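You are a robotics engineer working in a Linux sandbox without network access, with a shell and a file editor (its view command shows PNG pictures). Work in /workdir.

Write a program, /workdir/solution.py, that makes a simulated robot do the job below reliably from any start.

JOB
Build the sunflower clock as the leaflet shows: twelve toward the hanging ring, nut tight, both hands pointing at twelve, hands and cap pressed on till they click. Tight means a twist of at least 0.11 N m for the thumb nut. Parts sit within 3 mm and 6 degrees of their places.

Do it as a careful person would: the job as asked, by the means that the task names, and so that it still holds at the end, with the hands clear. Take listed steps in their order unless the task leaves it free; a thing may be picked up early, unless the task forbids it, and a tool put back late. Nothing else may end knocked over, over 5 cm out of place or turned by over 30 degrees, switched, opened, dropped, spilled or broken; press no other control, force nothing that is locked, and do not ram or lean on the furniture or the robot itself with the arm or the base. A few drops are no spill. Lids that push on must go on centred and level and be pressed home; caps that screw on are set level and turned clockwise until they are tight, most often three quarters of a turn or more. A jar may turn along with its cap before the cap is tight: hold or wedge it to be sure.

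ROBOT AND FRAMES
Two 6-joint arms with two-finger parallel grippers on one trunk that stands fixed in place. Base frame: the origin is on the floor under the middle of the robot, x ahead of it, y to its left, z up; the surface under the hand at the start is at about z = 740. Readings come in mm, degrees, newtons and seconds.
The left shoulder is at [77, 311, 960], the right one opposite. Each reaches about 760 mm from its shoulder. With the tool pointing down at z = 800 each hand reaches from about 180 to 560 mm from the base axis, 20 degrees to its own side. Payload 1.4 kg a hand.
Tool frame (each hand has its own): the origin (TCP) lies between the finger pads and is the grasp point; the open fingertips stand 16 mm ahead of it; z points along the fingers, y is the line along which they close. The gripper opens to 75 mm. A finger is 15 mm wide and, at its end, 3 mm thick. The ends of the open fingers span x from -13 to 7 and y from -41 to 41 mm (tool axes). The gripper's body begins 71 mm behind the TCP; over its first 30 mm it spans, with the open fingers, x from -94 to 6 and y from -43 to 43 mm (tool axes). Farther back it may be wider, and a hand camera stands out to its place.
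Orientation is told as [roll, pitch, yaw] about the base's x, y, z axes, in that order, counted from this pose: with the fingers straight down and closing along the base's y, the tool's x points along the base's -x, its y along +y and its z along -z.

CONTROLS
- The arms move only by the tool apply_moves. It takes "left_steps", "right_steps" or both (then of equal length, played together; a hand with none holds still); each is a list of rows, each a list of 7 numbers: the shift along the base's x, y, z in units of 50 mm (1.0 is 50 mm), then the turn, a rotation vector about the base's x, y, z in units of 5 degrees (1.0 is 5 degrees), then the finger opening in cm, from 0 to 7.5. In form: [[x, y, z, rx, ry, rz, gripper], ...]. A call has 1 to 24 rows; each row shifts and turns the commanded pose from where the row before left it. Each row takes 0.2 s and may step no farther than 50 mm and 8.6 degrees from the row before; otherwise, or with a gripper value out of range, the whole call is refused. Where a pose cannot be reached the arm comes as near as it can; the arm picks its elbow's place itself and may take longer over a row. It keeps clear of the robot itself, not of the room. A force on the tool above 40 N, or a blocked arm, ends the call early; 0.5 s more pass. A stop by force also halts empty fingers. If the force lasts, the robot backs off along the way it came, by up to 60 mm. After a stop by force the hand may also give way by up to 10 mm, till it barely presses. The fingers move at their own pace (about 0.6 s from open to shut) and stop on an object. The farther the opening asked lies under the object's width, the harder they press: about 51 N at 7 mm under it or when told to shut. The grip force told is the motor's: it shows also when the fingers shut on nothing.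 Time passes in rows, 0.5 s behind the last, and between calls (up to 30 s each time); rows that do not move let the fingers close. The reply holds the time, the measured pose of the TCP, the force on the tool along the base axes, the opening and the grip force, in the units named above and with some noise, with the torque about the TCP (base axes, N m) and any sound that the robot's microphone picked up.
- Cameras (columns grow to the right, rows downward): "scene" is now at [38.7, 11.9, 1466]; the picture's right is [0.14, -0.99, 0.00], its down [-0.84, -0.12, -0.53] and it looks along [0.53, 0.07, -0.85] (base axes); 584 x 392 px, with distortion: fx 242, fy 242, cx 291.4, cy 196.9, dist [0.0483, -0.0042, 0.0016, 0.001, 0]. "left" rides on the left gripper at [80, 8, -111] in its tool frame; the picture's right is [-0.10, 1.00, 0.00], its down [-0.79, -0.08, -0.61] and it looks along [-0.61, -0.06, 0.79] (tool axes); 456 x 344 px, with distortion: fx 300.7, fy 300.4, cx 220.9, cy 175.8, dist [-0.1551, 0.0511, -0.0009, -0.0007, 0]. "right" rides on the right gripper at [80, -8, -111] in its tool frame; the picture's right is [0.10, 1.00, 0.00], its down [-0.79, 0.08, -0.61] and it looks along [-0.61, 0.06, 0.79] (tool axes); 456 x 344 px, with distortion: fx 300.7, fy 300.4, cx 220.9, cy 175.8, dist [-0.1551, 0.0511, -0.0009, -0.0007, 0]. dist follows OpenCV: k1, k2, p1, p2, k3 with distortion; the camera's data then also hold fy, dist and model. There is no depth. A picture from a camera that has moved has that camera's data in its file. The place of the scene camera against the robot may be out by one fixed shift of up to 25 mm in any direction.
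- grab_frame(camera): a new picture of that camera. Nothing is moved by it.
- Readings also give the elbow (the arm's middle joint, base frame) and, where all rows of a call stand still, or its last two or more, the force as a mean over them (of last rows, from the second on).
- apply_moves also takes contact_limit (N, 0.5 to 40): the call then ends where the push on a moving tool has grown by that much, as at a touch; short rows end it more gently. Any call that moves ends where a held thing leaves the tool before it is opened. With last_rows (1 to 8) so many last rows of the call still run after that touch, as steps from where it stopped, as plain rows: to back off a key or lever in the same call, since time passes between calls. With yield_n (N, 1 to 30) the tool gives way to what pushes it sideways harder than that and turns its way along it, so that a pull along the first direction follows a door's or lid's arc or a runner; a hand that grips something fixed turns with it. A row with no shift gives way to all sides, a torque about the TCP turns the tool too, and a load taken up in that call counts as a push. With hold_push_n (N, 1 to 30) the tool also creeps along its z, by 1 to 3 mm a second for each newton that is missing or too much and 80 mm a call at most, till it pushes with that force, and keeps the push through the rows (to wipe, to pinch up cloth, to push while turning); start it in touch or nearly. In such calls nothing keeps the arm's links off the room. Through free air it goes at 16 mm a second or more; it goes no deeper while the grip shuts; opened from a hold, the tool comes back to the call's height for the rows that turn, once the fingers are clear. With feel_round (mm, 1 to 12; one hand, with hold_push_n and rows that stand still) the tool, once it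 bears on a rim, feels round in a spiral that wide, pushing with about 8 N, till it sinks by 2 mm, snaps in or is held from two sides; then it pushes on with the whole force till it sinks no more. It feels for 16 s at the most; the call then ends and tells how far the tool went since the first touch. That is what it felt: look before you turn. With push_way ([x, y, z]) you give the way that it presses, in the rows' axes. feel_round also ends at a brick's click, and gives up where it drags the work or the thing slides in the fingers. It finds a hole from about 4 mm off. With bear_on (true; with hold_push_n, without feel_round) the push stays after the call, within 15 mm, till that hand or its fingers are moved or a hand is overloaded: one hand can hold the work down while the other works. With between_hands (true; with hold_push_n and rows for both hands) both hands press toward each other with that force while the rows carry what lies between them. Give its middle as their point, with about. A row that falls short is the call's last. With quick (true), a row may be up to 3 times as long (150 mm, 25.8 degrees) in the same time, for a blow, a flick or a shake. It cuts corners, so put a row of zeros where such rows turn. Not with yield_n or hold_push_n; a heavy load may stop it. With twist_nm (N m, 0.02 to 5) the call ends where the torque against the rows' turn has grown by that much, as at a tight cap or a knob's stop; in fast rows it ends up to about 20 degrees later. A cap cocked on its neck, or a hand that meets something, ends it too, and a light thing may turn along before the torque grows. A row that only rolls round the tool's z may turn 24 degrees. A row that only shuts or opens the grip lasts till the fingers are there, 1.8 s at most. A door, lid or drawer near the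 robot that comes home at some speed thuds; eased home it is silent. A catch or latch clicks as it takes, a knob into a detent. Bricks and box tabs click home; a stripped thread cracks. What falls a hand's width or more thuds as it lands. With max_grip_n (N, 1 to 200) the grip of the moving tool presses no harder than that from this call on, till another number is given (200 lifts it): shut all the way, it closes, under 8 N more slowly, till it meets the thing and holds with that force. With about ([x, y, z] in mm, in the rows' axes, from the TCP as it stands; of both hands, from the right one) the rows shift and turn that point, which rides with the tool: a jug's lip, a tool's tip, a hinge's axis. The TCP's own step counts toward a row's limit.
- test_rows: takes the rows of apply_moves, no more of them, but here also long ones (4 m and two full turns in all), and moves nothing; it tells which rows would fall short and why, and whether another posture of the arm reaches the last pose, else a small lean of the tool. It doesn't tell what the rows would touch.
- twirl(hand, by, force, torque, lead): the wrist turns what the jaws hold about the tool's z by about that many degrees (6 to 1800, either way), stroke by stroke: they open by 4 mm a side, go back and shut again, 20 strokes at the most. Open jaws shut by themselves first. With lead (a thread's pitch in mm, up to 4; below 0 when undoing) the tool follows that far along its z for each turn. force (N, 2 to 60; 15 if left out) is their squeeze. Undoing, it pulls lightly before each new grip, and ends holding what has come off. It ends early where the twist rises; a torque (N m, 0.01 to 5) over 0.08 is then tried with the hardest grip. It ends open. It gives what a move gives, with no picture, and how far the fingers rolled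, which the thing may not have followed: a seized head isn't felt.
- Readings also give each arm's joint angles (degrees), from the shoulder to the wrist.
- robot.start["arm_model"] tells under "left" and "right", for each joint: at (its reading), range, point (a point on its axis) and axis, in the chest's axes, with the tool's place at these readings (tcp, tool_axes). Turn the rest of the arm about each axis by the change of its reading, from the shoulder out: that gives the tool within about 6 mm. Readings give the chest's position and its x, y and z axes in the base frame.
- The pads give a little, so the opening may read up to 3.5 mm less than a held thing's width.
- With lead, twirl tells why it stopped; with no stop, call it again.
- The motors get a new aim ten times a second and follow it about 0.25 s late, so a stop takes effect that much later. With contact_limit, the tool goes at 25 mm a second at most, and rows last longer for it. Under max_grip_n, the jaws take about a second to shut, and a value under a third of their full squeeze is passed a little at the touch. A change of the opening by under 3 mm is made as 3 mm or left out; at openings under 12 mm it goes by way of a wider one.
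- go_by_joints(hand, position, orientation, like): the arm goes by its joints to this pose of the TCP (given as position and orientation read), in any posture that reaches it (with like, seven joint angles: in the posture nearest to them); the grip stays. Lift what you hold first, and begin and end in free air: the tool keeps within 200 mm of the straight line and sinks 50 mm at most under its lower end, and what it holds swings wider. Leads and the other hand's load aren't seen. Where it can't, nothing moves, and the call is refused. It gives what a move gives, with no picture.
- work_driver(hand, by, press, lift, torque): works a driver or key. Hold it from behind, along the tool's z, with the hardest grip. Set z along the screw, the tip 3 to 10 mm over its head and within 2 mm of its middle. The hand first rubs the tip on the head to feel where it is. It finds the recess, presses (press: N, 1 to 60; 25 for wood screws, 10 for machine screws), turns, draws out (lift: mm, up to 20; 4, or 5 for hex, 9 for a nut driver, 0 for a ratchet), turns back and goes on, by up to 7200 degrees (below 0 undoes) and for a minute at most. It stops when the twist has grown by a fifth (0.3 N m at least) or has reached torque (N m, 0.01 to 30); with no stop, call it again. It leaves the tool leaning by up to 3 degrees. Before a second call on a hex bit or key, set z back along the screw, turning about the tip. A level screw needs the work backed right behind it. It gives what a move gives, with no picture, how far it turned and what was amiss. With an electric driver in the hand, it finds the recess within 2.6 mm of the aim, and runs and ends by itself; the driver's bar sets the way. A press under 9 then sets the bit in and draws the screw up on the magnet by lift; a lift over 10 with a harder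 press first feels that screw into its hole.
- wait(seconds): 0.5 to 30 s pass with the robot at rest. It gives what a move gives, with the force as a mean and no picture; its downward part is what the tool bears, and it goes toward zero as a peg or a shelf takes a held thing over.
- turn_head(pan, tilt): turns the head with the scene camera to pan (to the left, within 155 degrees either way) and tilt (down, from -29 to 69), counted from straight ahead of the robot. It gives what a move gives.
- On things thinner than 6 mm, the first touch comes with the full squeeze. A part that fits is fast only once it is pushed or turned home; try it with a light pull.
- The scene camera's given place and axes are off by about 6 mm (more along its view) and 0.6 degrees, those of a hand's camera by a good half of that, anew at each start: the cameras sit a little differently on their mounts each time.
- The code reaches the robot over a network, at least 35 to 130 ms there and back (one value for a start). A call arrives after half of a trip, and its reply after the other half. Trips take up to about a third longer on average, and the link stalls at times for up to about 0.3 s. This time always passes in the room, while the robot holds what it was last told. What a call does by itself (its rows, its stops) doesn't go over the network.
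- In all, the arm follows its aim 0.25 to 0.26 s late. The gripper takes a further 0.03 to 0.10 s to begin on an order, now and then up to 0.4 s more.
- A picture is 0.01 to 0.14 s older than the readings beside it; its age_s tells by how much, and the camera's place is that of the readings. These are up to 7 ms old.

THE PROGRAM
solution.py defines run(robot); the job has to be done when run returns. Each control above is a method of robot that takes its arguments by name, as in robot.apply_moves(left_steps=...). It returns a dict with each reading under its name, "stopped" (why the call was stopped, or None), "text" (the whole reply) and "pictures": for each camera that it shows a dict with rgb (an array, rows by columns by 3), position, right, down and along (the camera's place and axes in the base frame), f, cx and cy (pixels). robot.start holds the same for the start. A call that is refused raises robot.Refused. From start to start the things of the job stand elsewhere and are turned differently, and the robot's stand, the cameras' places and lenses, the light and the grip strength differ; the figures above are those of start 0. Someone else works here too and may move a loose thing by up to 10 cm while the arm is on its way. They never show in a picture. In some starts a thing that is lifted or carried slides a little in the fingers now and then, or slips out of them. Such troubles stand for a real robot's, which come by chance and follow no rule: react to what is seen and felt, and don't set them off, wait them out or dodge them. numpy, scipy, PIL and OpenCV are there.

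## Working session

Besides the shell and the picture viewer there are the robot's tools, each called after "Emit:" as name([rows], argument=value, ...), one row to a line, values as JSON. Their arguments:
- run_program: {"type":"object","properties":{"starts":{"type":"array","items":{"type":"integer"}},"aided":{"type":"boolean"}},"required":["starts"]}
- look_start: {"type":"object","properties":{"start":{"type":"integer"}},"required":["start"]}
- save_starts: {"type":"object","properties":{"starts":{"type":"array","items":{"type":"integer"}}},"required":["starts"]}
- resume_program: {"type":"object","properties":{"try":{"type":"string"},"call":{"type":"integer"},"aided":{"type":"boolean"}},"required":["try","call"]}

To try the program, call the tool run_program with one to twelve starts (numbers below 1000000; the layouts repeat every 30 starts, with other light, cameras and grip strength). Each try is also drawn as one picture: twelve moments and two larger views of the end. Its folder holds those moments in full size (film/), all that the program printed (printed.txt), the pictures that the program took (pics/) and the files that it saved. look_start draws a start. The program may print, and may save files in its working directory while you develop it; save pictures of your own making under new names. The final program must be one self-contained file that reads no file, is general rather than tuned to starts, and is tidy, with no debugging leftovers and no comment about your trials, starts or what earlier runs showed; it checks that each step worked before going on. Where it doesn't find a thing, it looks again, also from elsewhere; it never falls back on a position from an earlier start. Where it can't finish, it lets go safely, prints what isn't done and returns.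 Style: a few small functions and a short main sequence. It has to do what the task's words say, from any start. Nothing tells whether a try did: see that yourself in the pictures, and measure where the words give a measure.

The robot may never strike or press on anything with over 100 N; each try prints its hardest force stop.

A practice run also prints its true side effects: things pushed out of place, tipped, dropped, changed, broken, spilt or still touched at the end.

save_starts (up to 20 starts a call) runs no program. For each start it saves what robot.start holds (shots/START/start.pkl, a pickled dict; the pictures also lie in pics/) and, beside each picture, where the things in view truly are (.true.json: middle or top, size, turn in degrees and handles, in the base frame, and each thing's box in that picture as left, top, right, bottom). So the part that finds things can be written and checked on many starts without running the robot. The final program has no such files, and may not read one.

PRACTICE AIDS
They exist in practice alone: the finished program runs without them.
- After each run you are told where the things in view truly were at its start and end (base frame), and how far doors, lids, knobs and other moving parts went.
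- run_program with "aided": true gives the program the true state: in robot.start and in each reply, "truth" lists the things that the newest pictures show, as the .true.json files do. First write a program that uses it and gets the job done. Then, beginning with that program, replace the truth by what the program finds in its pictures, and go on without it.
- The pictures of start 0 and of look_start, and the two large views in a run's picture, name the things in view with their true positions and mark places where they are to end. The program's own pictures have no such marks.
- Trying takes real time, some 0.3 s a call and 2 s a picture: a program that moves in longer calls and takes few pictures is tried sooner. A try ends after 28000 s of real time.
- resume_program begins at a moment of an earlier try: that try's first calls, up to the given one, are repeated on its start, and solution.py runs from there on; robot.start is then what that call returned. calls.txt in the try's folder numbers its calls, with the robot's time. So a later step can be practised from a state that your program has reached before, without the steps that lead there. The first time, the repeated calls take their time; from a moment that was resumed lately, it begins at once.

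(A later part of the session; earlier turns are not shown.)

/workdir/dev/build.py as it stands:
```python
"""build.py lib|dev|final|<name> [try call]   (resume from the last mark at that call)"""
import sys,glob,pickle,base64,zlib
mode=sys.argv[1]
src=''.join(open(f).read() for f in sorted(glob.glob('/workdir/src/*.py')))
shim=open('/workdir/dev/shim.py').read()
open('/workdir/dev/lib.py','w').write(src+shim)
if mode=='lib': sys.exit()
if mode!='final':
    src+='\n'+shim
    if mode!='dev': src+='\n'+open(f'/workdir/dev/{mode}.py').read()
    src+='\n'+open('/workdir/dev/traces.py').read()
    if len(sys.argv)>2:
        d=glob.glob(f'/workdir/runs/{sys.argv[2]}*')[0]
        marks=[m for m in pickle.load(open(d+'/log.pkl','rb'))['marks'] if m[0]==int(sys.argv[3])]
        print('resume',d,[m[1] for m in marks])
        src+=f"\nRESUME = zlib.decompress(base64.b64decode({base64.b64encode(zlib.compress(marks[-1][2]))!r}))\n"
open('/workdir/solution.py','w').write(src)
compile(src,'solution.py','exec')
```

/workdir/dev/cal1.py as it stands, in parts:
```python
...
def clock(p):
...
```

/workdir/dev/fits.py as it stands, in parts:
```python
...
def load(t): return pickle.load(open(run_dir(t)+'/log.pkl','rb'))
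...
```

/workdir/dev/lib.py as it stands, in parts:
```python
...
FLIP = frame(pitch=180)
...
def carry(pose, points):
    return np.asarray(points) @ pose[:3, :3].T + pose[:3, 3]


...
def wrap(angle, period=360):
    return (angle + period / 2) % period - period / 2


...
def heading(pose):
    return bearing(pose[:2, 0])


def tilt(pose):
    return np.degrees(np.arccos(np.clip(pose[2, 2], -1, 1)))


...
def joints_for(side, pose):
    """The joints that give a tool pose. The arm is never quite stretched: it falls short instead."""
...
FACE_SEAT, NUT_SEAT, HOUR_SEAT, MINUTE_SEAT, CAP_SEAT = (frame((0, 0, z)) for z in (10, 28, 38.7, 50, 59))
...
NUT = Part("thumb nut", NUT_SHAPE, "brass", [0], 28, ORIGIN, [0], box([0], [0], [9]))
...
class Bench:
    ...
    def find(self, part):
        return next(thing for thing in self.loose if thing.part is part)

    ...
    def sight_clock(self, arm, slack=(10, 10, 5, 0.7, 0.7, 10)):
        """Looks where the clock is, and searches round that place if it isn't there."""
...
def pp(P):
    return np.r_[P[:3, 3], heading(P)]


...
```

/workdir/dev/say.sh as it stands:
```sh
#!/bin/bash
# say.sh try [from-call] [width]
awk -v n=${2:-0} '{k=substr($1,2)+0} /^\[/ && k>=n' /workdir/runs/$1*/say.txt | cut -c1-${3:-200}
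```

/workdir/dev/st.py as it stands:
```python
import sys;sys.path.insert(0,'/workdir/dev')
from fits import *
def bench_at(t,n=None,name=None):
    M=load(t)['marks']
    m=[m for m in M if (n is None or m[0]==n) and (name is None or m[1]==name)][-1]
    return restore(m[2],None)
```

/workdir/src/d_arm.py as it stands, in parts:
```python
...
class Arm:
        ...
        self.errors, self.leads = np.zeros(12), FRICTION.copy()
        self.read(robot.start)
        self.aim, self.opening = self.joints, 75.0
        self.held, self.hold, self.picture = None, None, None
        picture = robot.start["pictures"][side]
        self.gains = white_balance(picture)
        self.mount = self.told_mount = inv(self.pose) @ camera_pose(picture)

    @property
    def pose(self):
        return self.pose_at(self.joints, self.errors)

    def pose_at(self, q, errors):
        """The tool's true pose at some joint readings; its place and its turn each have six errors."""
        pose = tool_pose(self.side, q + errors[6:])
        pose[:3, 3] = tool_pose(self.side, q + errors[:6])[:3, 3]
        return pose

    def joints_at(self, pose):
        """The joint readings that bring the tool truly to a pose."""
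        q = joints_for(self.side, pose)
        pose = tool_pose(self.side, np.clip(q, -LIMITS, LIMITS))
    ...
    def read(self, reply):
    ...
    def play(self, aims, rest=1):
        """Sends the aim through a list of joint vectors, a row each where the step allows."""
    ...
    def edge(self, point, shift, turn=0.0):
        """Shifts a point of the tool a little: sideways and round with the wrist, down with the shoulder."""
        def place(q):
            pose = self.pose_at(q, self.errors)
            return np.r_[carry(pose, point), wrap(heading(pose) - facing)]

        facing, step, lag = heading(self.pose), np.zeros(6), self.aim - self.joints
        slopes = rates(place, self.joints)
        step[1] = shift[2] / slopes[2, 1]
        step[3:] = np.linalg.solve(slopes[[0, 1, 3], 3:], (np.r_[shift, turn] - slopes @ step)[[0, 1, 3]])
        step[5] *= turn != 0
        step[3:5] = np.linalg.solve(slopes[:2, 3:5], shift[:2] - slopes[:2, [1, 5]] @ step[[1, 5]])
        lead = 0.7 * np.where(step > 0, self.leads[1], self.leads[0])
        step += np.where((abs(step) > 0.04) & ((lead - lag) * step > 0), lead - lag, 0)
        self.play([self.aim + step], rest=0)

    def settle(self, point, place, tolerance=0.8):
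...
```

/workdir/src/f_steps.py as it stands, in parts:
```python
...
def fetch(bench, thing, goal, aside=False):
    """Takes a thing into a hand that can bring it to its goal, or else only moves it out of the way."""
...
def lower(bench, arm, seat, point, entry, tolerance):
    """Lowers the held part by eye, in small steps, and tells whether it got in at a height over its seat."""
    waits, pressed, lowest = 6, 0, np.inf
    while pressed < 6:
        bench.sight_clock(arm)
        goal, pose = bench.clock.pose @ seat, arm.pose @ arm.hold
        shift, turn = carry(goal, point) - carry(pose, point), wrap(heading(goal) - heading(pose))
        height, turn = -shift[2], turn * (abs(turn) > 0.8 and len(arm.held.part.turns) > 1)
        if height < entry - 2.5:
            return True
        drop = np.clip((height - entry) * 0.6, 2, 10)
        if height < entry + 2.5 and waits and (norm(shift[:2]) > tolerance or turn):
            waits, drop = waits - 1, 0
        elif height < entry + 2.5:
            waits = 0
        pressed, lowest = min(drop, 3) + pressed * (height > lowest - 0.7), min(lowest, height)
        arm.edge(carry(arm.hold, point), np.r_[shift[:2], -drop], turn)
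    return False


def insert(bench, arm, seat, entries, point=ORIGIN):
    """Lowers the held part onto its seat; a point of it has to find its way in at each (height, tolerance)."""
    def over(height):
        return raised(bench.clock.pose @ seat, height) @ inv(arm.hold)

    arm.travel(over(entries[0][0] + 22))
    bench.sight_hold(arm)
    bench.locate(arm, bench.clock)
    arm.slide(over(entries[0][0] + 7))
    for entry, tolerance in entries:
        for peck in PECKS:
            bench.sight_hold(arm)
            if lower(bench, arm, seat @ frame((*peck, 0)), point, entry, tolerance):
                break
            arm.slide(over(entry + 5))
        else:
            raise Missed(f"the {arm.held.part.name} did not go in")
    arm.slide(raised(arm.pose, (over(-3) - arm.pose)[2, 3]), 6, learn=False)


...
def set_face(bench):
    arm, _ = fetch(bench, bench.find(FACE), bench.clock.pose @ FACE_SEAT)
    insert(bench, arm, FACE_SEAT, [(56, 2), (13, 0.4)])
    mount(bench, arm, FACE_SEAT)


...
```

```bash
cd /workdir && dev/say.sh 019 0 170 | grep -v -e ' edge ' -e errors -e 'located clock' -e ' lift ' -e ' sight '
```

```text
[146 203s] set_petal 
[146 203s] fetch  petal[328.  306.9 742.3 138.7] [461.7 101.3 775.6  70.8]
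[149 211s]   located petal[333.  304.8 748.9 136.5] tilt 7.46 true [350.0, 313.0, 751.0] 137.0 tilt 10
[151 216s]   located petal[333.2 304.7 745.2 135.7] tilt 9.4 true [350.0, 313.0, 751.0] 137.0 tilt 10
[151 216s]   -> set L tool[326.9 308.1 760.5 -44. ] lean 8 to[461.7 101.3 775.6  70.8]
[156 222s]   picked at [ 4.9 -4.6 -1. ] w 43.3 F [-3.6  1.   5.4]
[157 222s]   hold [-4.8 -0.5 15.7] d [-2.  -4.3  0.1  0.2  1.1 -3.2] share 0.95 at [336.1 306.4 745.2 132.2] tilt 10.1 true [354.0, 316.0, 752.0] 134.0 tilt 11
[158 223s] insert  L [32.5 78.3  0.  67.5] ((7.35 0.50)) [-37.   0.   0.]
[160 227s]   hold [-4.7 -0.5 16.5] d [ 0.1  0.  -0.8 -0.2  1.6  0.3] share 0.83 at [459.3  98.6 805.6  70.6] tilt 1.61 true [483.0, 103.0, 813.0] 72.0 tilt 1
[160 227s]   clock [437.3  26.1 771.    3. ] d [ 3.8  4.7 -4.5 -0.1  0.1 -0.3] tilt 0.15 share 0.83 true [474.0, 31.0, 794.0] -86.0 tilt 0
[162 229s]   hold [-4.6 -0.5 15.7] d [ 0.1  0.   0.8  0.  -0.9 -0.1] share 0.95 at [466.4 107.1 788.6  70.3] tilt 0.65 true [489.0, 110.0, 794.0] 72.0 tilt 1
[182 239s]   lower -> True
[183 240s] mount  L [32.5 78.3  0.  67.5]
[186 243s]   clock [437.3  27.3 775.    3. ] d [ 0.1  0.3  2.9 -0.1  0.1 -0. ] tilt 0.19 share 0.78 true [474.0, 31.0, 794.0] -86.0 tilt 0
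[186 243s]   -> ([ 0.1  0.3  0.5 -0.1 -0.1 -0.4] 0.75)
[186 243s] set_petal 
[186 243s] fetch  petal[543.1 328.1 747.9  90.2] [400.8 103.9 775.2 115.5]
[188 247s]   located petal[547.6 316.8 748.3  88.1] tilt 0.28 true [565.0, 330.0, 754.0] 90.0 tilt 0
[188 247s]   -> set L tool[547.9 325.6 765.1 -91.9] lean 10 to[400.8 103.9 775.2 115.5]
[197 255s]   picked at [ 6.6 -3.8  0.6] w 43.7 F [-4.6  0.1  5.2]
[198 255s]   hold [-5.7 -0.1 18.2] d [-1.4 -3.6 -0.1 -0.2 -0.2 -1. ] share 0.85 at [549.5 316.6 747.5  87.2] tilt 0.73 true [567.0, 330.0, 754.0] 89.0 tilt 0
[199 256s] insert  L [-32.5  78.3   0.  112.5] ((7.35 0.50)) [-37.   0.   0.]
[201 261s]   hold [-6.9 -0.2 19.7] d [-1.5  0.1 -1.2 -0.1  3.4 -0.2] share 0.78 at [399.6 102.1 802.8 115.4] tilt 2.93 true [423.0, 108.0, 809.0] 117.0 tilt 0
[201 261s]   clock [436.8  24.1 772.7   3. ] d [-0.7 -3.3 -2.3 -0.1  0.  -0. ] tilt 0.22 share 0.86 true [474.0, 31.0, 794.0] -86.0 tilt 0
[203 262s]   hold [-6.  -0.2 19. ] d [ 1.   0.   0.6  0.  -2.4 -0.1] share 0.94 at [401.4 103.  787.7 115.7] tilt 2.56 true [426.0, 109.0, 793.0] 117.0 tilt 3
[220 271s]   lower -> False
[222 272s]   hold [-6.2 -0.2 19.1] d [-0.2 -0.  -0.1 -0.   0.5  0.1] share 0.84 at [400.6  96.4 788.8 115. ] tilt 1.15 true [425.0, 103.0, 793.0] 117.0 tilt 0
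[239 281s]   lower -> False
[241 282s]   hold [-6.  -0.2 19. ] d [ 0.2 -0.   0.1 -0.  -0.4  0. ] share 0.88 at [398.3  99.9 786.1 115.6] tilt 0.38 true [422.0, 106.0, 790.0] 117.0 tilt 1
[246 285s]   lower -> False
[248 286s]   hold [-6.  -0.1 18.9] d [ 0.1 -0.   0.1 -0.  -0.1  0. ] share 0.92 at [398.9 100.  784.  115.5] tilt 0.3 true [422.0, 105.0, 788.0] 117.0 tilt 1
[265 294s]   lower -> False
[267 295s]   hold [-6.  -0.1 19. ] d [-0.1  0.  -0.1 -0.   0.  -0.1] share 0.88 at [397.  100.7 784.7 115.5] tilt 0.56 true [420.0, 106.0, 789.0] 117.0 tilt 1
[274 300s]   lower -> False
[276 300s]   hold [-6.  -0.1 18.9] d [ 0.1 -0.   0.1 -0.  -0.1  0.1] share 0.92 at [397.1 100.3 783.5 115.6] tilt 0.54 true [421.0, 106.0, 787.0] 117.0 tilt 1
[285 305s]   lower -> False
[287 306s]   hold [-6.  -0.1 19. ] d [-0.  -0.  -0.  -0.   0.1 -0. ] share 0.95 at [397.7 100.2 784.3 115.4] tilt 0.54 true [421.0, 105.0, 788.0] 117.0 tilt 1
[304 315s]   lower -> False
[306 316s]   hold [-6.  -0.1 19. ] d [ 0.  0.  0. -0.  0. -0.] share 0.92 at [397.6  99.7 783.6 115.4] tilt 0.63 true [421.0, 105.0, 788.0] 117.0 tilt 1
[313 320s]   lower -> False
[315 321s]   hold [-5.9 -0.1 18.9] d [ 0.1 -0.   0.1 -0.   0.2 -0. ] share 0.86 at [398.1 101.  783.5 115.6] tilt 0.3 true [422.0, 106.0, 788.0] 117.0 tilt 1
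[324 326s]   lower -> False
[326 327s]   hold [-6.  -0.2 18.9] d [-0.1  0.  -0.  -0.   0.1 -0.1] share 0.91 at [398.3  99.7 784.6 115.5] tilt 0.58 true [422.0, 105.0, 790.0] 117.0 tilt 1
[345 336s]   lower -> False
[346 337s]   MISSED in insert the petal did not go in
[346 337s] Traceback (most recent call last):
```

```bash
cd /workdir && dev/say.sh 019 149 170 | awk '{k=substr($1,2)+0} k<158 || (k>162&&k<183) || (k>188&&k<198)|| (k>203&&k<266)' | grep -e edge -e sight -e lower
```

```text
[153 218s]   sight petal[332.2 304.9 745.2 135.6] 1.0
[154 219s]      edge [ -2.61  -1.01 -19.08] 0.0 z -25.63 sh 1.0 lag [-0.4  1.2 -1.1 -0.6 -0.7  0.7] F [-2.8  1.6  2.3]
[155 220s]      edge [-0.    0.   -6.91] 0.0 z -28.89 sh 1.0 lag [-0.3  2.  -1.  -1.1 -0.7  0.7] F [-6.   0.7  6.4]
[163 230s]      edge [-0.28  0.45 -5.13] 0.0 z 12.6 sh 0.86 lag [ 0.2  1.7 -1.  -0.5  1.1 -0.4] F [-6.7  2.3  1.4]
[165 231s]      edge [-1.8   0.05 -3.79] 0.0 z 7.98 sh 0.84 lag [ 0.2  1.5 -0.7 -0.3 -0.7 -0.5] F [-7.   4.2  0.6]
[167 232s]      edge [-2.22  0.17  0.  ] 0.0 z 7.81 sh 0.86 lag [ 0.2  1.4 -0.6  0.4 -0.6 -0.4] F [-6.1  3.5  0.3]
[169 233s]      edge [-0.8   0.61  0.  ] 0.0 z 6.56 sh 0.86 lag [ 0.2  1.2 -0.6  0.3 -0.5 -0.4] F [-8.   4.6  0.5]
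[171 234s]      edge [0.37 0.38 0.  ] 0.0 z 6.6 sh 0.83 lag [ 0.2  1.2 -0.5  0.2  0.9 -0.3] F [-7.8  4.3  0.4]
[173 235s]      edge [0.78 0.13 0.  ] 0.0 z 6.71 sh 0.8 lag [ 0.2  1.  -0.2 -0.6  1.  -0.4] F [-4.7  3.1  1.1]
[175 236s]      edge [ 0.73 -0.11  0.  ] 0.0 z 6.71 sh 0.78 lag [ 0.2  1.  -0.1 -0.8  1.1 -0.4] F [-7.3  4.3  1.4]
[177 237s]      edge [ 0.61 -0.16  0.  ] 0.0 z 6.71 sh 0.81 lag [ 0.2  1.  -0.1 -0.9  1.1 -0.4] F [-7.4  3.3  0.5]
[179 238s]      edge [ 0.53 -0.13 -2.  ] 0.0 z 6.33 sh 0.79 lag [ 0.1  1.2 -0.1 -1.1  1.1 -0.4] F [-6.1  3.8  2. ]
[181 239s]      edge [ 0.4  -0.32 -2.  ] 0.0 z 3.15 sh 0.78 lag [ 0.2  1.  -0.  -1.2  1.1 -0.4] F [-8.5  3.8  0.6]
[182 239s]   lower -> True
[190 249s]   sight petal[546.9 318.1 747.6  88.2] 0.98
[191 250s]      edge [ -0.05  -2.16 -20.85] 0.0 z -22.27 sh 0.98 lag [-0.2  1.7  0.3 -0.9 -1.  -0.7] F [-0.3  0.9  0.7]
[192 250s]      edge [ 2.39 -0.93  0.  ] 0.0 z -24.05 sh 0.98 lag [-0.3  1.4  0.3 -1.3 -1.2 -0.7] F [-3.9 -0.1  3.5]
[193 251s]      edge [ 2.52 -0.79  0.  ] 0.0 z -24.06 sh 0.98 lag [-0.2  1.4  0.3 -1.8 -1.4 -0.7] F [-3.4  0.7  3.1]
[194 252s]      edge [ 2.31 -0.59  0.  ] 0.0 z -24.07 sh 0.98 lag [-0.2  1.4  0.3 -2.2 -1.6 -0.7] F [-2.7  0.1  3.9]
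[195 253s]      edge [ 2.1  -0.39  0.  ] 0.0 z -24.1 sh 0.98 lag [-0.2  1.5  0.3 -1.2 -1.1 -0.6] F [0.  0.  3.1]
[196 253s]      edge [-0.    0.   -4.51] 0.0 z -24.4 sh 0.98 lag [-0.2  2.   0.3 -1.6 -1.1 -0.6] F [-0.2  0.4  5.2]
[204 263s]      edge [-2.66 -3.   -3.48] -0.0 z 11.66 sh 0.82 lag [-0.2  1.3 -0.5 -0.8 -1.   0.6] F [-4.8  1.9  0.7]
[206 264s]      edge [-0.41 -2.32 -2.57] -0.0 z 7.81 sh 0.78 lag [-0.2  1.  -0.4 -1.2 -1.   0.6] F [-5.4  4.3  0.9]
[208 265s]      edge [ 1.81 -1.05  0.  ] -0.0 z 7.85 sh 0.79 lag [-0.2  0.9 -0.3 -1.1 -0.6  0.6] F [-4.3  2.6  0.4]
[210 266s]      edge [0.34 1.37 0.  ] -0.0 z 7.76 sh 0.78 lag [-0.2  0.9 -0.3  0.4  0.9  0.6] F [-5.4  2.4  1.2]
[212 267s]      edge [0.1  1.84 0.  ] -0.0 z 7.93 sh 0.76 lag [-0.2  1.  -0.3  0.6  1.2  0.6] F [-4.9  2.6  0. ]
[214 268s]      edge [0.25 1.26 0.  ] -0.0 z 7.59 sh 0.75 lag [-0.2  0.9 -0.3  0.6  1.3  0.6] F [-3.7  3.   0.3]
[216 269s]      edge [ 0.21  0.36 -2.  ] -0.0 z 7.58 sh 0.76 lag [-0.2  1.2 -0.3 -0.7  1.   0.6] F [-2.2  2.6  1.7]
[218 270s]      edge [-0.16 -0.67 -2.  ] -0.0 z 7.57 sh 0.77 lag [-0.2  1.5 -0.2 -0.8 -0.5  0.6] F [-1.8  1.1  1.7]
[220 271s]      edge [-0.43 -0.33 -2.  ] -0.0 z 5.39 sh 0.77 lag [-0.1  1.4 -0.2 -0.7 -0.6  0.5] F [-3.1  3.1  1.6]
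[220 271s]   lower -> False
[223 273s]      edge [-1.18  2.69 -4.8 ] 0.0 z 13.41 sh 0.81 lag [ 0.2  1.2  0.9  0.6  1.  -0.7] F [ 0.  -0.2  2. ]
[225 274s]      edge [ 0.11  2.27 -4.1 ] 0.0 z 7.89 sh 0.81 lag [ 0.1  1.1  0.8 -0.7  1.3 -0.5] F [-1.3 -0.6  1.7]
[227 275s]      edge [1.71 0.53 0.  ] 0.0 z 7.44 sh 0.77 lag [ 0.1  1.   0.8 -0.8  1.1 -0.6] F [-1.1  0.7  2.1]
[229 276s]      edge [ 0.44 -1.05  0.  ] 0.0 z 7.71 sh 0.73 lag [ 0.1  1.   0.8 -0.8 -0.6 -0.6] F [0.  0.3 2.5]
[231 277s]      edge [-0.39 -0.84  0.  ] 0.0 z 7.22 sh 0.75 lag [ 0.2  1.   0.7 -0.6 -0.9 -0.6] F [-0.2 -0.7  2.5]
[233 278s]      edge [-0.49 -0.74  0.  ] 0.0 z 7.32 sh 0.76 lag [ 0.1  1.   0.7 -0.6 -0.8 -0.6] F [ 0.2 -0.5  2. ]
[235 279s]      edge [ 0.1   0.07 -2.  ] 0.0 z 7.22 sh 0.75 lag [ 0.1  1.3  0.6 -0.7 -0.6 -0.5] F [ 0.2 -0.9  2.5]
[237 280s]      edge [ 0.27  0.58 -2.  ] 0.0 z 6.48 sh 0.75 lag [ 0.1  1.5  0.6 -0.8  0.6 -0.5] F [-1.7  1.4  2.7]
[239 281s]      edge [ 0.19  0.68 -2.  ] 0.0 z 3.68 sh 0.74 lag [ 0.   1.4  0.6 -0.8  0.8 -0.5] F [-0.5 -0.4  3. ]
[239 281s]   lower -> False
[242 283s]      edge [ 0.32  0.76 -2.13] 0.0 z 11.38 sh 0.78 lag [ 0.   0.8 -0.7 -0.9  0.9  0.5] F [-4.1  0.9  0.5]
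[244 284s]      edge [ 1.81  0.51 -2.37] -0.0 z 11.24 sh 0.77 lag [ 0.1  1.1 -0.7 -0.9  0.8  0.5] F [-4.8  2.5  0.1]
[246 285s]      edge [-1.04  0.83 -2.53] -0.0 z 10.47 sh 0.77 lag [ 0.1  1.4 -0.7  0.4  0.8  0.5] F [-4.6  2.1 -0.2]
[246 285s]   lower -> False
[249 287s]      edge [ 1.99 -0.61  0.  ] 0.0 z 12.04 sh 0.78 lag [ 0.2 -1.9  0.9 -0.8  0.6 -0.6] F [ 6.2 -2.9 -2.8]
[251 288s]      edge [ 0.74  0.39 -2.  ] 0.0 z 10.12 sh 0.8 lag [ 0.2  0.9  0.6 -0.7  0.9 -0.6] F [ 0.7 -0.9  1.9]
[253 289s]      edge [ 0.33  0.65 -2.  ] 0.0 z 9.16 sh 0.8 lag [ 0.2  1.1  0.5 -0.6  0.9 -0.6] F [-0.1 -0.1  0.8]
[255 290s]      edge [-0.02  0.53  0.  ] 0.0 z 8.85 sh 0.77 lag [ 0.2  1.1  0.5  0.3  0.8 -0.4] F [-0.4 -0.1  1.4]
[257 290s]      edge [-0.55 -0.34  0.  ] 0.0 z 8.92 sh 0.77 lag [ 0.2  1.1  0.5  0.4 -0.6 -0.4] F [-1.3  1.3  1.5]
[259 292s]      edge [-0.29 -0.62  0.  ] 0.0 z 8.9 sh 0.78 lag [ 0.2  1.1  0.5  0.3 -0.8 -0.4] F [-1.4  0.5  0.3]
[261 292s]      edge [ 0.08 -0.88  0.  ] 0.0 z 8.91 sh 0.78 lag [ 0.2  1.1  0.4 -0.7 -0.9 -0.4] F [ 0.1 -0.7  1.5]
[263 293s]      edge [ 0.4  -0.51  0.  ] 0.0 z 8.75 sh 0.76 lag [ 0.1  1.1  0.4 -0.7 -0.9 -0.4] F [-1.   0.1  1.5]
[265 294s]      edge [ 0.5  -0.45 -2.  ] 0.0 z 8.38 sh 0.75 lag [ 0.2  1.3  0.4 -1.  -0.9 -0.4] F [-2.4  1.   1.8]
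[265 294s]   lower -> False
```

```bash
cd /workdir && python - <<'E'
p='src/f_steps.py';s=open(p).read()
old=s[s.index("    waits, pressed, lowest = 6, 0, np.inf"):s.index("def insert(")]
s=s.replace(old,'''    waits = 6
    while True:
        bench.sight_clock(arm)
        goal, pose = bench.clock.pose @ seat, arm.pose @ arm.hold
        shift, turn = carry(goal, point) - carry(pose, point), wrap(heading(goal) - heading(pose))
        clear, turn = -shift[2] - entry, turn * (abs(turn) > 0.8 and len(arm.held.part.turns) > 1)
        if clear < -2.5 or arm.bears:
            return clear < -2.5
        drop = np.clip(clear * 0.6, 2, 10)
        if clear < 2.5 and waits and (norm(shift[:2]) > tolerance or turn):
            waits, drop = waits - 1, 0
        arm.edge(carry(arm.hold, point), np.r_[shift[:2], -drop], turn)


''')
open(p,'w').write(s)
p='src/d_arm.py';s=open(p).read()
s=s.replace('''    def pose_at(''','''    @property
    def bears(self):
        """Whether the shoulder leans on something."""
        return (self.aim - self.joints)[1] > 2.3

    def pose_at(''')
s=s.replace('''        self.play([self.aim + step], rest=0)
''','''        step[[0, 2]] = -lag[[0, 2]]
        self.play([self.aim + step], rest=1)
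''')
open(p,'w').write(s)
E
cat > dev/e4.py <<'E'
def main(bench):
    set_face(bench)
    arm, turn = fetch(bench, bench.find(NUT), bench.clock.pose @ NUT_SEAT)
    insert(bench, arm, NUT_SEAT @ turn, [(38, 1), (10.7, 0.5)])
E
python dev/build.py e4 018 146
```

```text
resume /workdir/runs/018_start0 ['end']
```

Emit:
resume_program(try="018_start0", call=146, aided=true)

```text
start 0: the program ran to its end; ended at 219 s after 12 calls; force stops 0; side effects: sc dial is still touched; picture: runs/020_start0/film.png
truly, at the start (base frame, mm): clock back middle [546.0, 107.0, 794.0], turned -90.0 degrees; wooden petal middle [350.0, 313.0, 751.0], turned 137.0 degrees; wooden petal middle [330.0, 401.0, 750.0], turned 1.0 degrees; wooden petal middle [565.0, 330.0, 754.0], turned 90.0 degrees; wooden petal middle [640.0, 330.0, 754.0], turned 90.0 degrees; wooden petal middle [447.0, -310.0, 754.0], turned -60.0 degrees; wooden petal middle [409.0, -93.0, 754.0], turned 107.0 degrees; wooden petal middle [561.0, 504.0, 754.0], turned -82.0 degrees; wooden petal middle [688.0, 460.0, 754.0], turned -3.0 degrees; seed face middle [608.0, -134.0, 758.0], turned -90.0 degrees; thumb nut middle [485.0, 437.0, 753.0], turned -90.0 degrees; hour hand middle [438.0, -228.0, 753.0], turned -90.0 degrees; minute hand middle [558.0, -254.0, 753.0], turned -90.0 degrees; end cap middle [434.0, 357.0, 755.0], turned 126.0 degrees; sunflower clock parts board middle [534.0, 107.0, 744.0], turned -90.0 degrees; sponge middle [485.0, -555.0, 896.0]
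truly, at the end (base frame, mm): clock back middle [474.0, 31.0, 794.0], turned -86.0 degrees; wooden petal middle [350.0, 313.0, 751.0], turned 137.0 degrees; wooden petal middle [330.0, 401.0, 750.0], turned 1.0 degrees; wooden petal middle [565.0, 330.0, 754.0], turned 90.0 degrees; wooden petal middle [640.0, 330.0, 754.0], turned 90.0 degrees; wooden petal middle [436.0, -49.0, 778.0], turned -108.0 degrees; wooden petal middle [500.0, -46.0, 778.0], turned -63.0 degrees; wooden petal middle [560.0, 504.0, 754.0], turned -82.0 degrees; wooden petal middle [688.0, 460.0, 754.0], turned -3.0 degrees; seed face middle [475.0, 53.0, 911.0], turned -85.0 degrees; thumb nut middle [485.0, 437.0, 753.0], turned -90.0 degrees; hour hand middle [438.0, -228.0, 753.0], turned -90.0 degrees; minute hand middle [558.0, -254.0, 753.0], turned -90.0 degrees; end cap middle [434.0, 357.0, 755.0], turned 126.0 degrees; sunflower clock parts board middle [534.0, 107.0, 744.0], turned -90.0 degrees; sunflower clock leaflet middle [825.0, 117.0, 873.0], turned -89.0 degrees
    r = f(*a, **k)
  File "solution.py", line 1166, in set_face
    insert(bench, arm, FACE_SEAT, [(56, 2), (13, 0.4)])
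    ~~~~~~^^^^^^^^^^^^^^^^^^^^^^^^^^^^^^^^^^^^^^^^^^^^^
  File "solution.py", line 1310, in g
    r = f(*a, **k)
  File "solution.py", line 1103, in insert
    bench.locate(arm, bench.clock)
    ~~~~~~~~~~~~^^^^^^^^^^^^^^^^^^
  File "solution.py", line 1310, in g
    r = f(*a, **k)
  File "solution.py", line 852, in locate
    self.sight_clock(arm)
    ~~~~~~~~~~~~~~~~^^^^^
  File "solution.py", line 1310, in g
    r = f(*a, **k)
  File "solution.py", line 806, in sight_clock
    raise Missed("the clock is not where it was")
<run_path>.Missed: the clock is not where it was

calls 158 sim 219.3 real 24 cpu 2
```

```bash
cd /workdir && dev/say.sh 020 0 170 | grep -v -e errors -e 'located clock' -e ' lift '
```

```text
[146 203s] set_face 
[146 203s] fetch  face[ 589.5 -138.9  751.5    0.3] [433.8  21.2 785.5   3.3]
[148 208s]   located face[ 586.  -150.5  747.2   -2. ] tilt 0.29 true [608.0, -134.0, 758.0] -90.0 tilt 0
[148 208s]   -> set R tool[ 582.2 -152.5  769.3   28.1] lean 22 to[433.8  21.2 785.5   3.3]
[150 210s]   sight face[ 581.2 -151.2  746.4   -1.9] 0.98
[151 211s]      edge [ 2.31  0.87 -8.13] 0.0 z -13.44 sh 0.98 lag [-0.1  1.1 -0.4 -0.3  1.   0.8] F [-1.3  0.   1.2]
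[152 212s]      edge [ 0.28 -0.93 -2.58] 0.0 z -14.13 sh 0.98 lag [-0.   1.4 -0.2 -0.5 -0.6  0.7] F [-6.9 -0.9  1.4]
[153 213s]      edge [ 0.    0.   -9.89] 0.0 z -19.56 sh 0.98 lag [-0.   2.  -0.5  0.2 -0.6  0.8] F [0.2 0.4 2.3]
[154 214s]   picked at [1.5 0.8 6.8] w 34.4 F [-7.6 -2.1  2.7]
[155 214s]   hold [ 7.7  0.1 23.2] d [-0.9 -0.5 -2.4 -0.3  0.1  0.4] share 0.96 at [ 579.5 -152.2  744.    -1.5] tilt 0.17 true [608.0, -135.0, 758.0] -90.0 tilt 0
[156 216s] insert  R [ 0.  0. 10.  0.] ((56 2) (13 0.40))
[158 219s]   hold [ 7.7  0.2 23.6] d [ 0.2  0.1 -0.3  0.  -0.1  0. ] share 0.92 at [429.8  23.9 866.    3.6] tilt 0.53 true [475.0, 54.0, 911.0] -85.0 tilt 7
[158 219s]   MISSED in sight_clock the clock is not where it was
[158 219s] Traceback (most recent call last):
```

```bash
cd /workdir && cat > /tmp/d.py <<'E'
import sys;sys.path.insert(0,'/workdir/dev')
from st import *
L=load('020')
for l in L['log']:
    r=l[3]
    if l[1]=='apply_moves': print(l[0],r.get('right_position'),r.get('right_orientation'),r['right_joint angles'],l[4][1][0],r['right_wrist_force'])
b=bench_at('020');a=b.arms[1]
print(a.errors,a.joints,joints_for('right',a.pose), pp(a.pose@FLIP),tilt(a.pose@FLIP))
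E
python /tmp/d.py; python dev/fits.py 020 148-158 s=1.3 cols=3; cat dev/truecam.py
```

```text
147 [617.9, -107.6, 856.8] [-0.9, -33.2, 14.4] [19.8, 58.1, 0.0, 49.6, 39.3, 93.8, 4.5] [19.6 58.8 50.1 38.7 -4.6 -5.7] [2.8, 1.5, 2.3]
149 [611.6, -119.6, 806.3] [-3.1, -31.0, 27.9] [18.2, 59.7, 0.0, 57.4, 31.8, 88.1, -8.3] [17.9 59.8 57.4 31.   2.9  9.2] [-1.1, 0.4, 0.9]
151 [612.9, -118.2, 801.1] [-3.2, -31.6, 28.1] [18.3, 60.1, 0.0, 58.2, 30.1, 88.0, -8.4] [18.2 61.1 57.8 29.8  3.   9.2] [-1.3, 0.0, 1.2]
152 [612.7, -119.1, 800.4] [-3.5, -31.5, 28.2] [18.3, 60.0, 0.0, 58.4, 30.0, 88.3, -8.5] [18.3 61.4 58.2 29.5  1.1  9.2] [-6.9, -0.9, 1.4]
153 [614.9, -118.1, 795.4] [-3.6, -32.0, 28.3] [18.3, 60.5, 0.0, 58.9, 28.4, 88.3, -8.4] [18.3 62.5 58.4 28.6  1.1  9.2] [0.2, 0.4, 2.3]
154 [614.6, -118.2, 795.2] [-3.6, -32.1, 28.3] [18.3, 60.3, 0.0, 59.3, 28.1, 88.3, -8.4] [18.3 62.5 58.4 28.6  1.1  9.2] [-7.6, -2.1, 2.7]
156 [613.3, -118.6, 801.3] [-3.7, -31.8, 28.3] [18.3, 59.7, 0.0, 58.9, 29.4, 88.4, -8.5] [18.3 57.1 57.8 31.1  1.1  9.2] [1.8, 0.9, -3.3]
157 [445.1, 65.7, 916.2] [1.4, -32.6, 31.1] [44.4, 39.6, 0.0, 68.9, 39.3, 95.7, 11.2] [ 44.4  37.9  69.1  38.5  -6.7 -12.1] [6.5, 7.0, 0.6]
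[-3.   1.4  0.5  9.2  2.9  2.1 -1.8  3.6  3.6  3.6  2.2  2.3] [ 44.3  39.3  69.4  38.8  -5.7 -11.2] [41.6 40.4 70.3 47.6 -3.1 -8. ] [428.5  22.9 890.7  33. ] 21.896837401920422
5
"""true camera pose from the truth's boxes"""
import sys;sys.path.insert(0,'/workdir/dev')
from util import *
from lib import *
from scipy.optimize import least_squares
PARTS={'wooden petal':PETAL,'seed face':FACE,'thumb nut':NUT,'end cap':CAP,'hour hand':HOUR,'minute hand':MINUTE,'clock back':BACK}
def corners(t):
    return carry(frame(t['centre'],t['yaw']),box(*[(-s/2,s/2) for s in t['size']]))
def pose_of(t):
    p=PARTS[t['name']]
    if p is BACK: return frame((*t['centre'][:2],STAR),t['yaw']+90)@frame((-12,0,0))
    yaw=t['yaw']+(90 if p in(FACE,HOUR,MINUTE) else 0);h=p.shape.points[:,2].max()
    return frame(t['centre'],yaw)@frame(({HOUR.name:-15.5,MINUTE.name:-25.5}.get(p.name,0),0,-h/2))
def true_camera(pic,things,refine=True):
    C=camera_pose(pic);v=View(pic,white_balance(pic),C)
    T=[t for t in things if t['name'] in PARTS and 'box' in t and t.get('tilt',0)<2]
    def res(x):
        v.pose=nudge(C,x);o=[]
        for t in T:
            u=v.project(carry(pose_of(t),PARTS[t['name']].shape.points));b=np.array(t['box'],float)
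            ok=(b>2)&(b<[453,341,453,341])
            o+=list((np.r_[u.min(0),u.max(0)]-b)*ok*(.3 if t['name']=='clock back' else 1))
        return np.r_[o,x/[30,30,30,8,8,8]]
    r=least_squares(res,np.zeros(6));r=least_squares(res,r.x,loss='soft_l1');v.pose=nudge(C,r.x)
    return v,len(T),np.median(abs(r.fun[:-6])) if T else 0,T
def refine(v,T,tray=None,extra=()):
    solids=[(c,carry(pose_of(t),p)) for t in T for c,p in PARTS[t['name']].shape.solids]
    if tray is not None: solids+=[(c,carry(tray,p)) for c,p in TRAY.solids]
    O=frame(np.mean([p.mean(0) for c,p in solids],0));S=Shape([(c,carry(inv(O),p)) for c,p in solids],4);v.things=list(extra)
    P,sh=fit([v],S,O,(30,30,30,5,5,5),(12,8,5,3,2,2));v.pose=O@inv(P)@v.pose;return sh
if __name__=='__main__':
  out=[]
  for s in range(30):
    d=pickle.load(open(f'/workdir/shots/{s}/start.pkl','rb'))
    class R: start=d
    al=json.load(open(f'/workdir/shots/{s}/pics/000_scene.true.json'))['things'];tr=[t for t in al if 'board' in t['name']]
    tray=frame((*tr[0]['centre'][:2],BOARD),tr[0]['yaw']+90) if tr else None
    for side in SIDES:
        a=Arm(R,side);pic=d['pictures'][side];th=json.load(open(f'/workdir/shots/{s}/pics/000_{side}.true.json'))['things']
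        v,n,m,T=true_camera(pic,th)
        if n<3: continue
        v0=View(pic,a.gains,a.pose@a.mount,[(PALM,a.pose)]);seen,sf=fit([v0],fingers(75),a.pose,(5,5,5,.3,.3,.3),(20,12,8,5,3,2,2));mount=inv(seen)@v0.pose
        Tt=v.pose@inv(mount);sh=refine(v,T,tray,[(fingers(75),Tt),(PALM,Tt)]);Tt=v.pose@inv(mount);P=a.pose
        print(s,side[0],n,round(m,1),round(sh,2),'mount',gap(a.mount,mount)[:3],'at',P[:3,3].round(),'dp',Tt[:3,3]-P[:3,3],'dr',P[:3,:3]@gap(P,Tt)[3:],'dq',joints_for(side,Tt)-a.joints)
        out.append((s,side,P,Tt,sh))
  pickle.dump(out,open('/workdir/dev/starterr.pkl','wb'))
```

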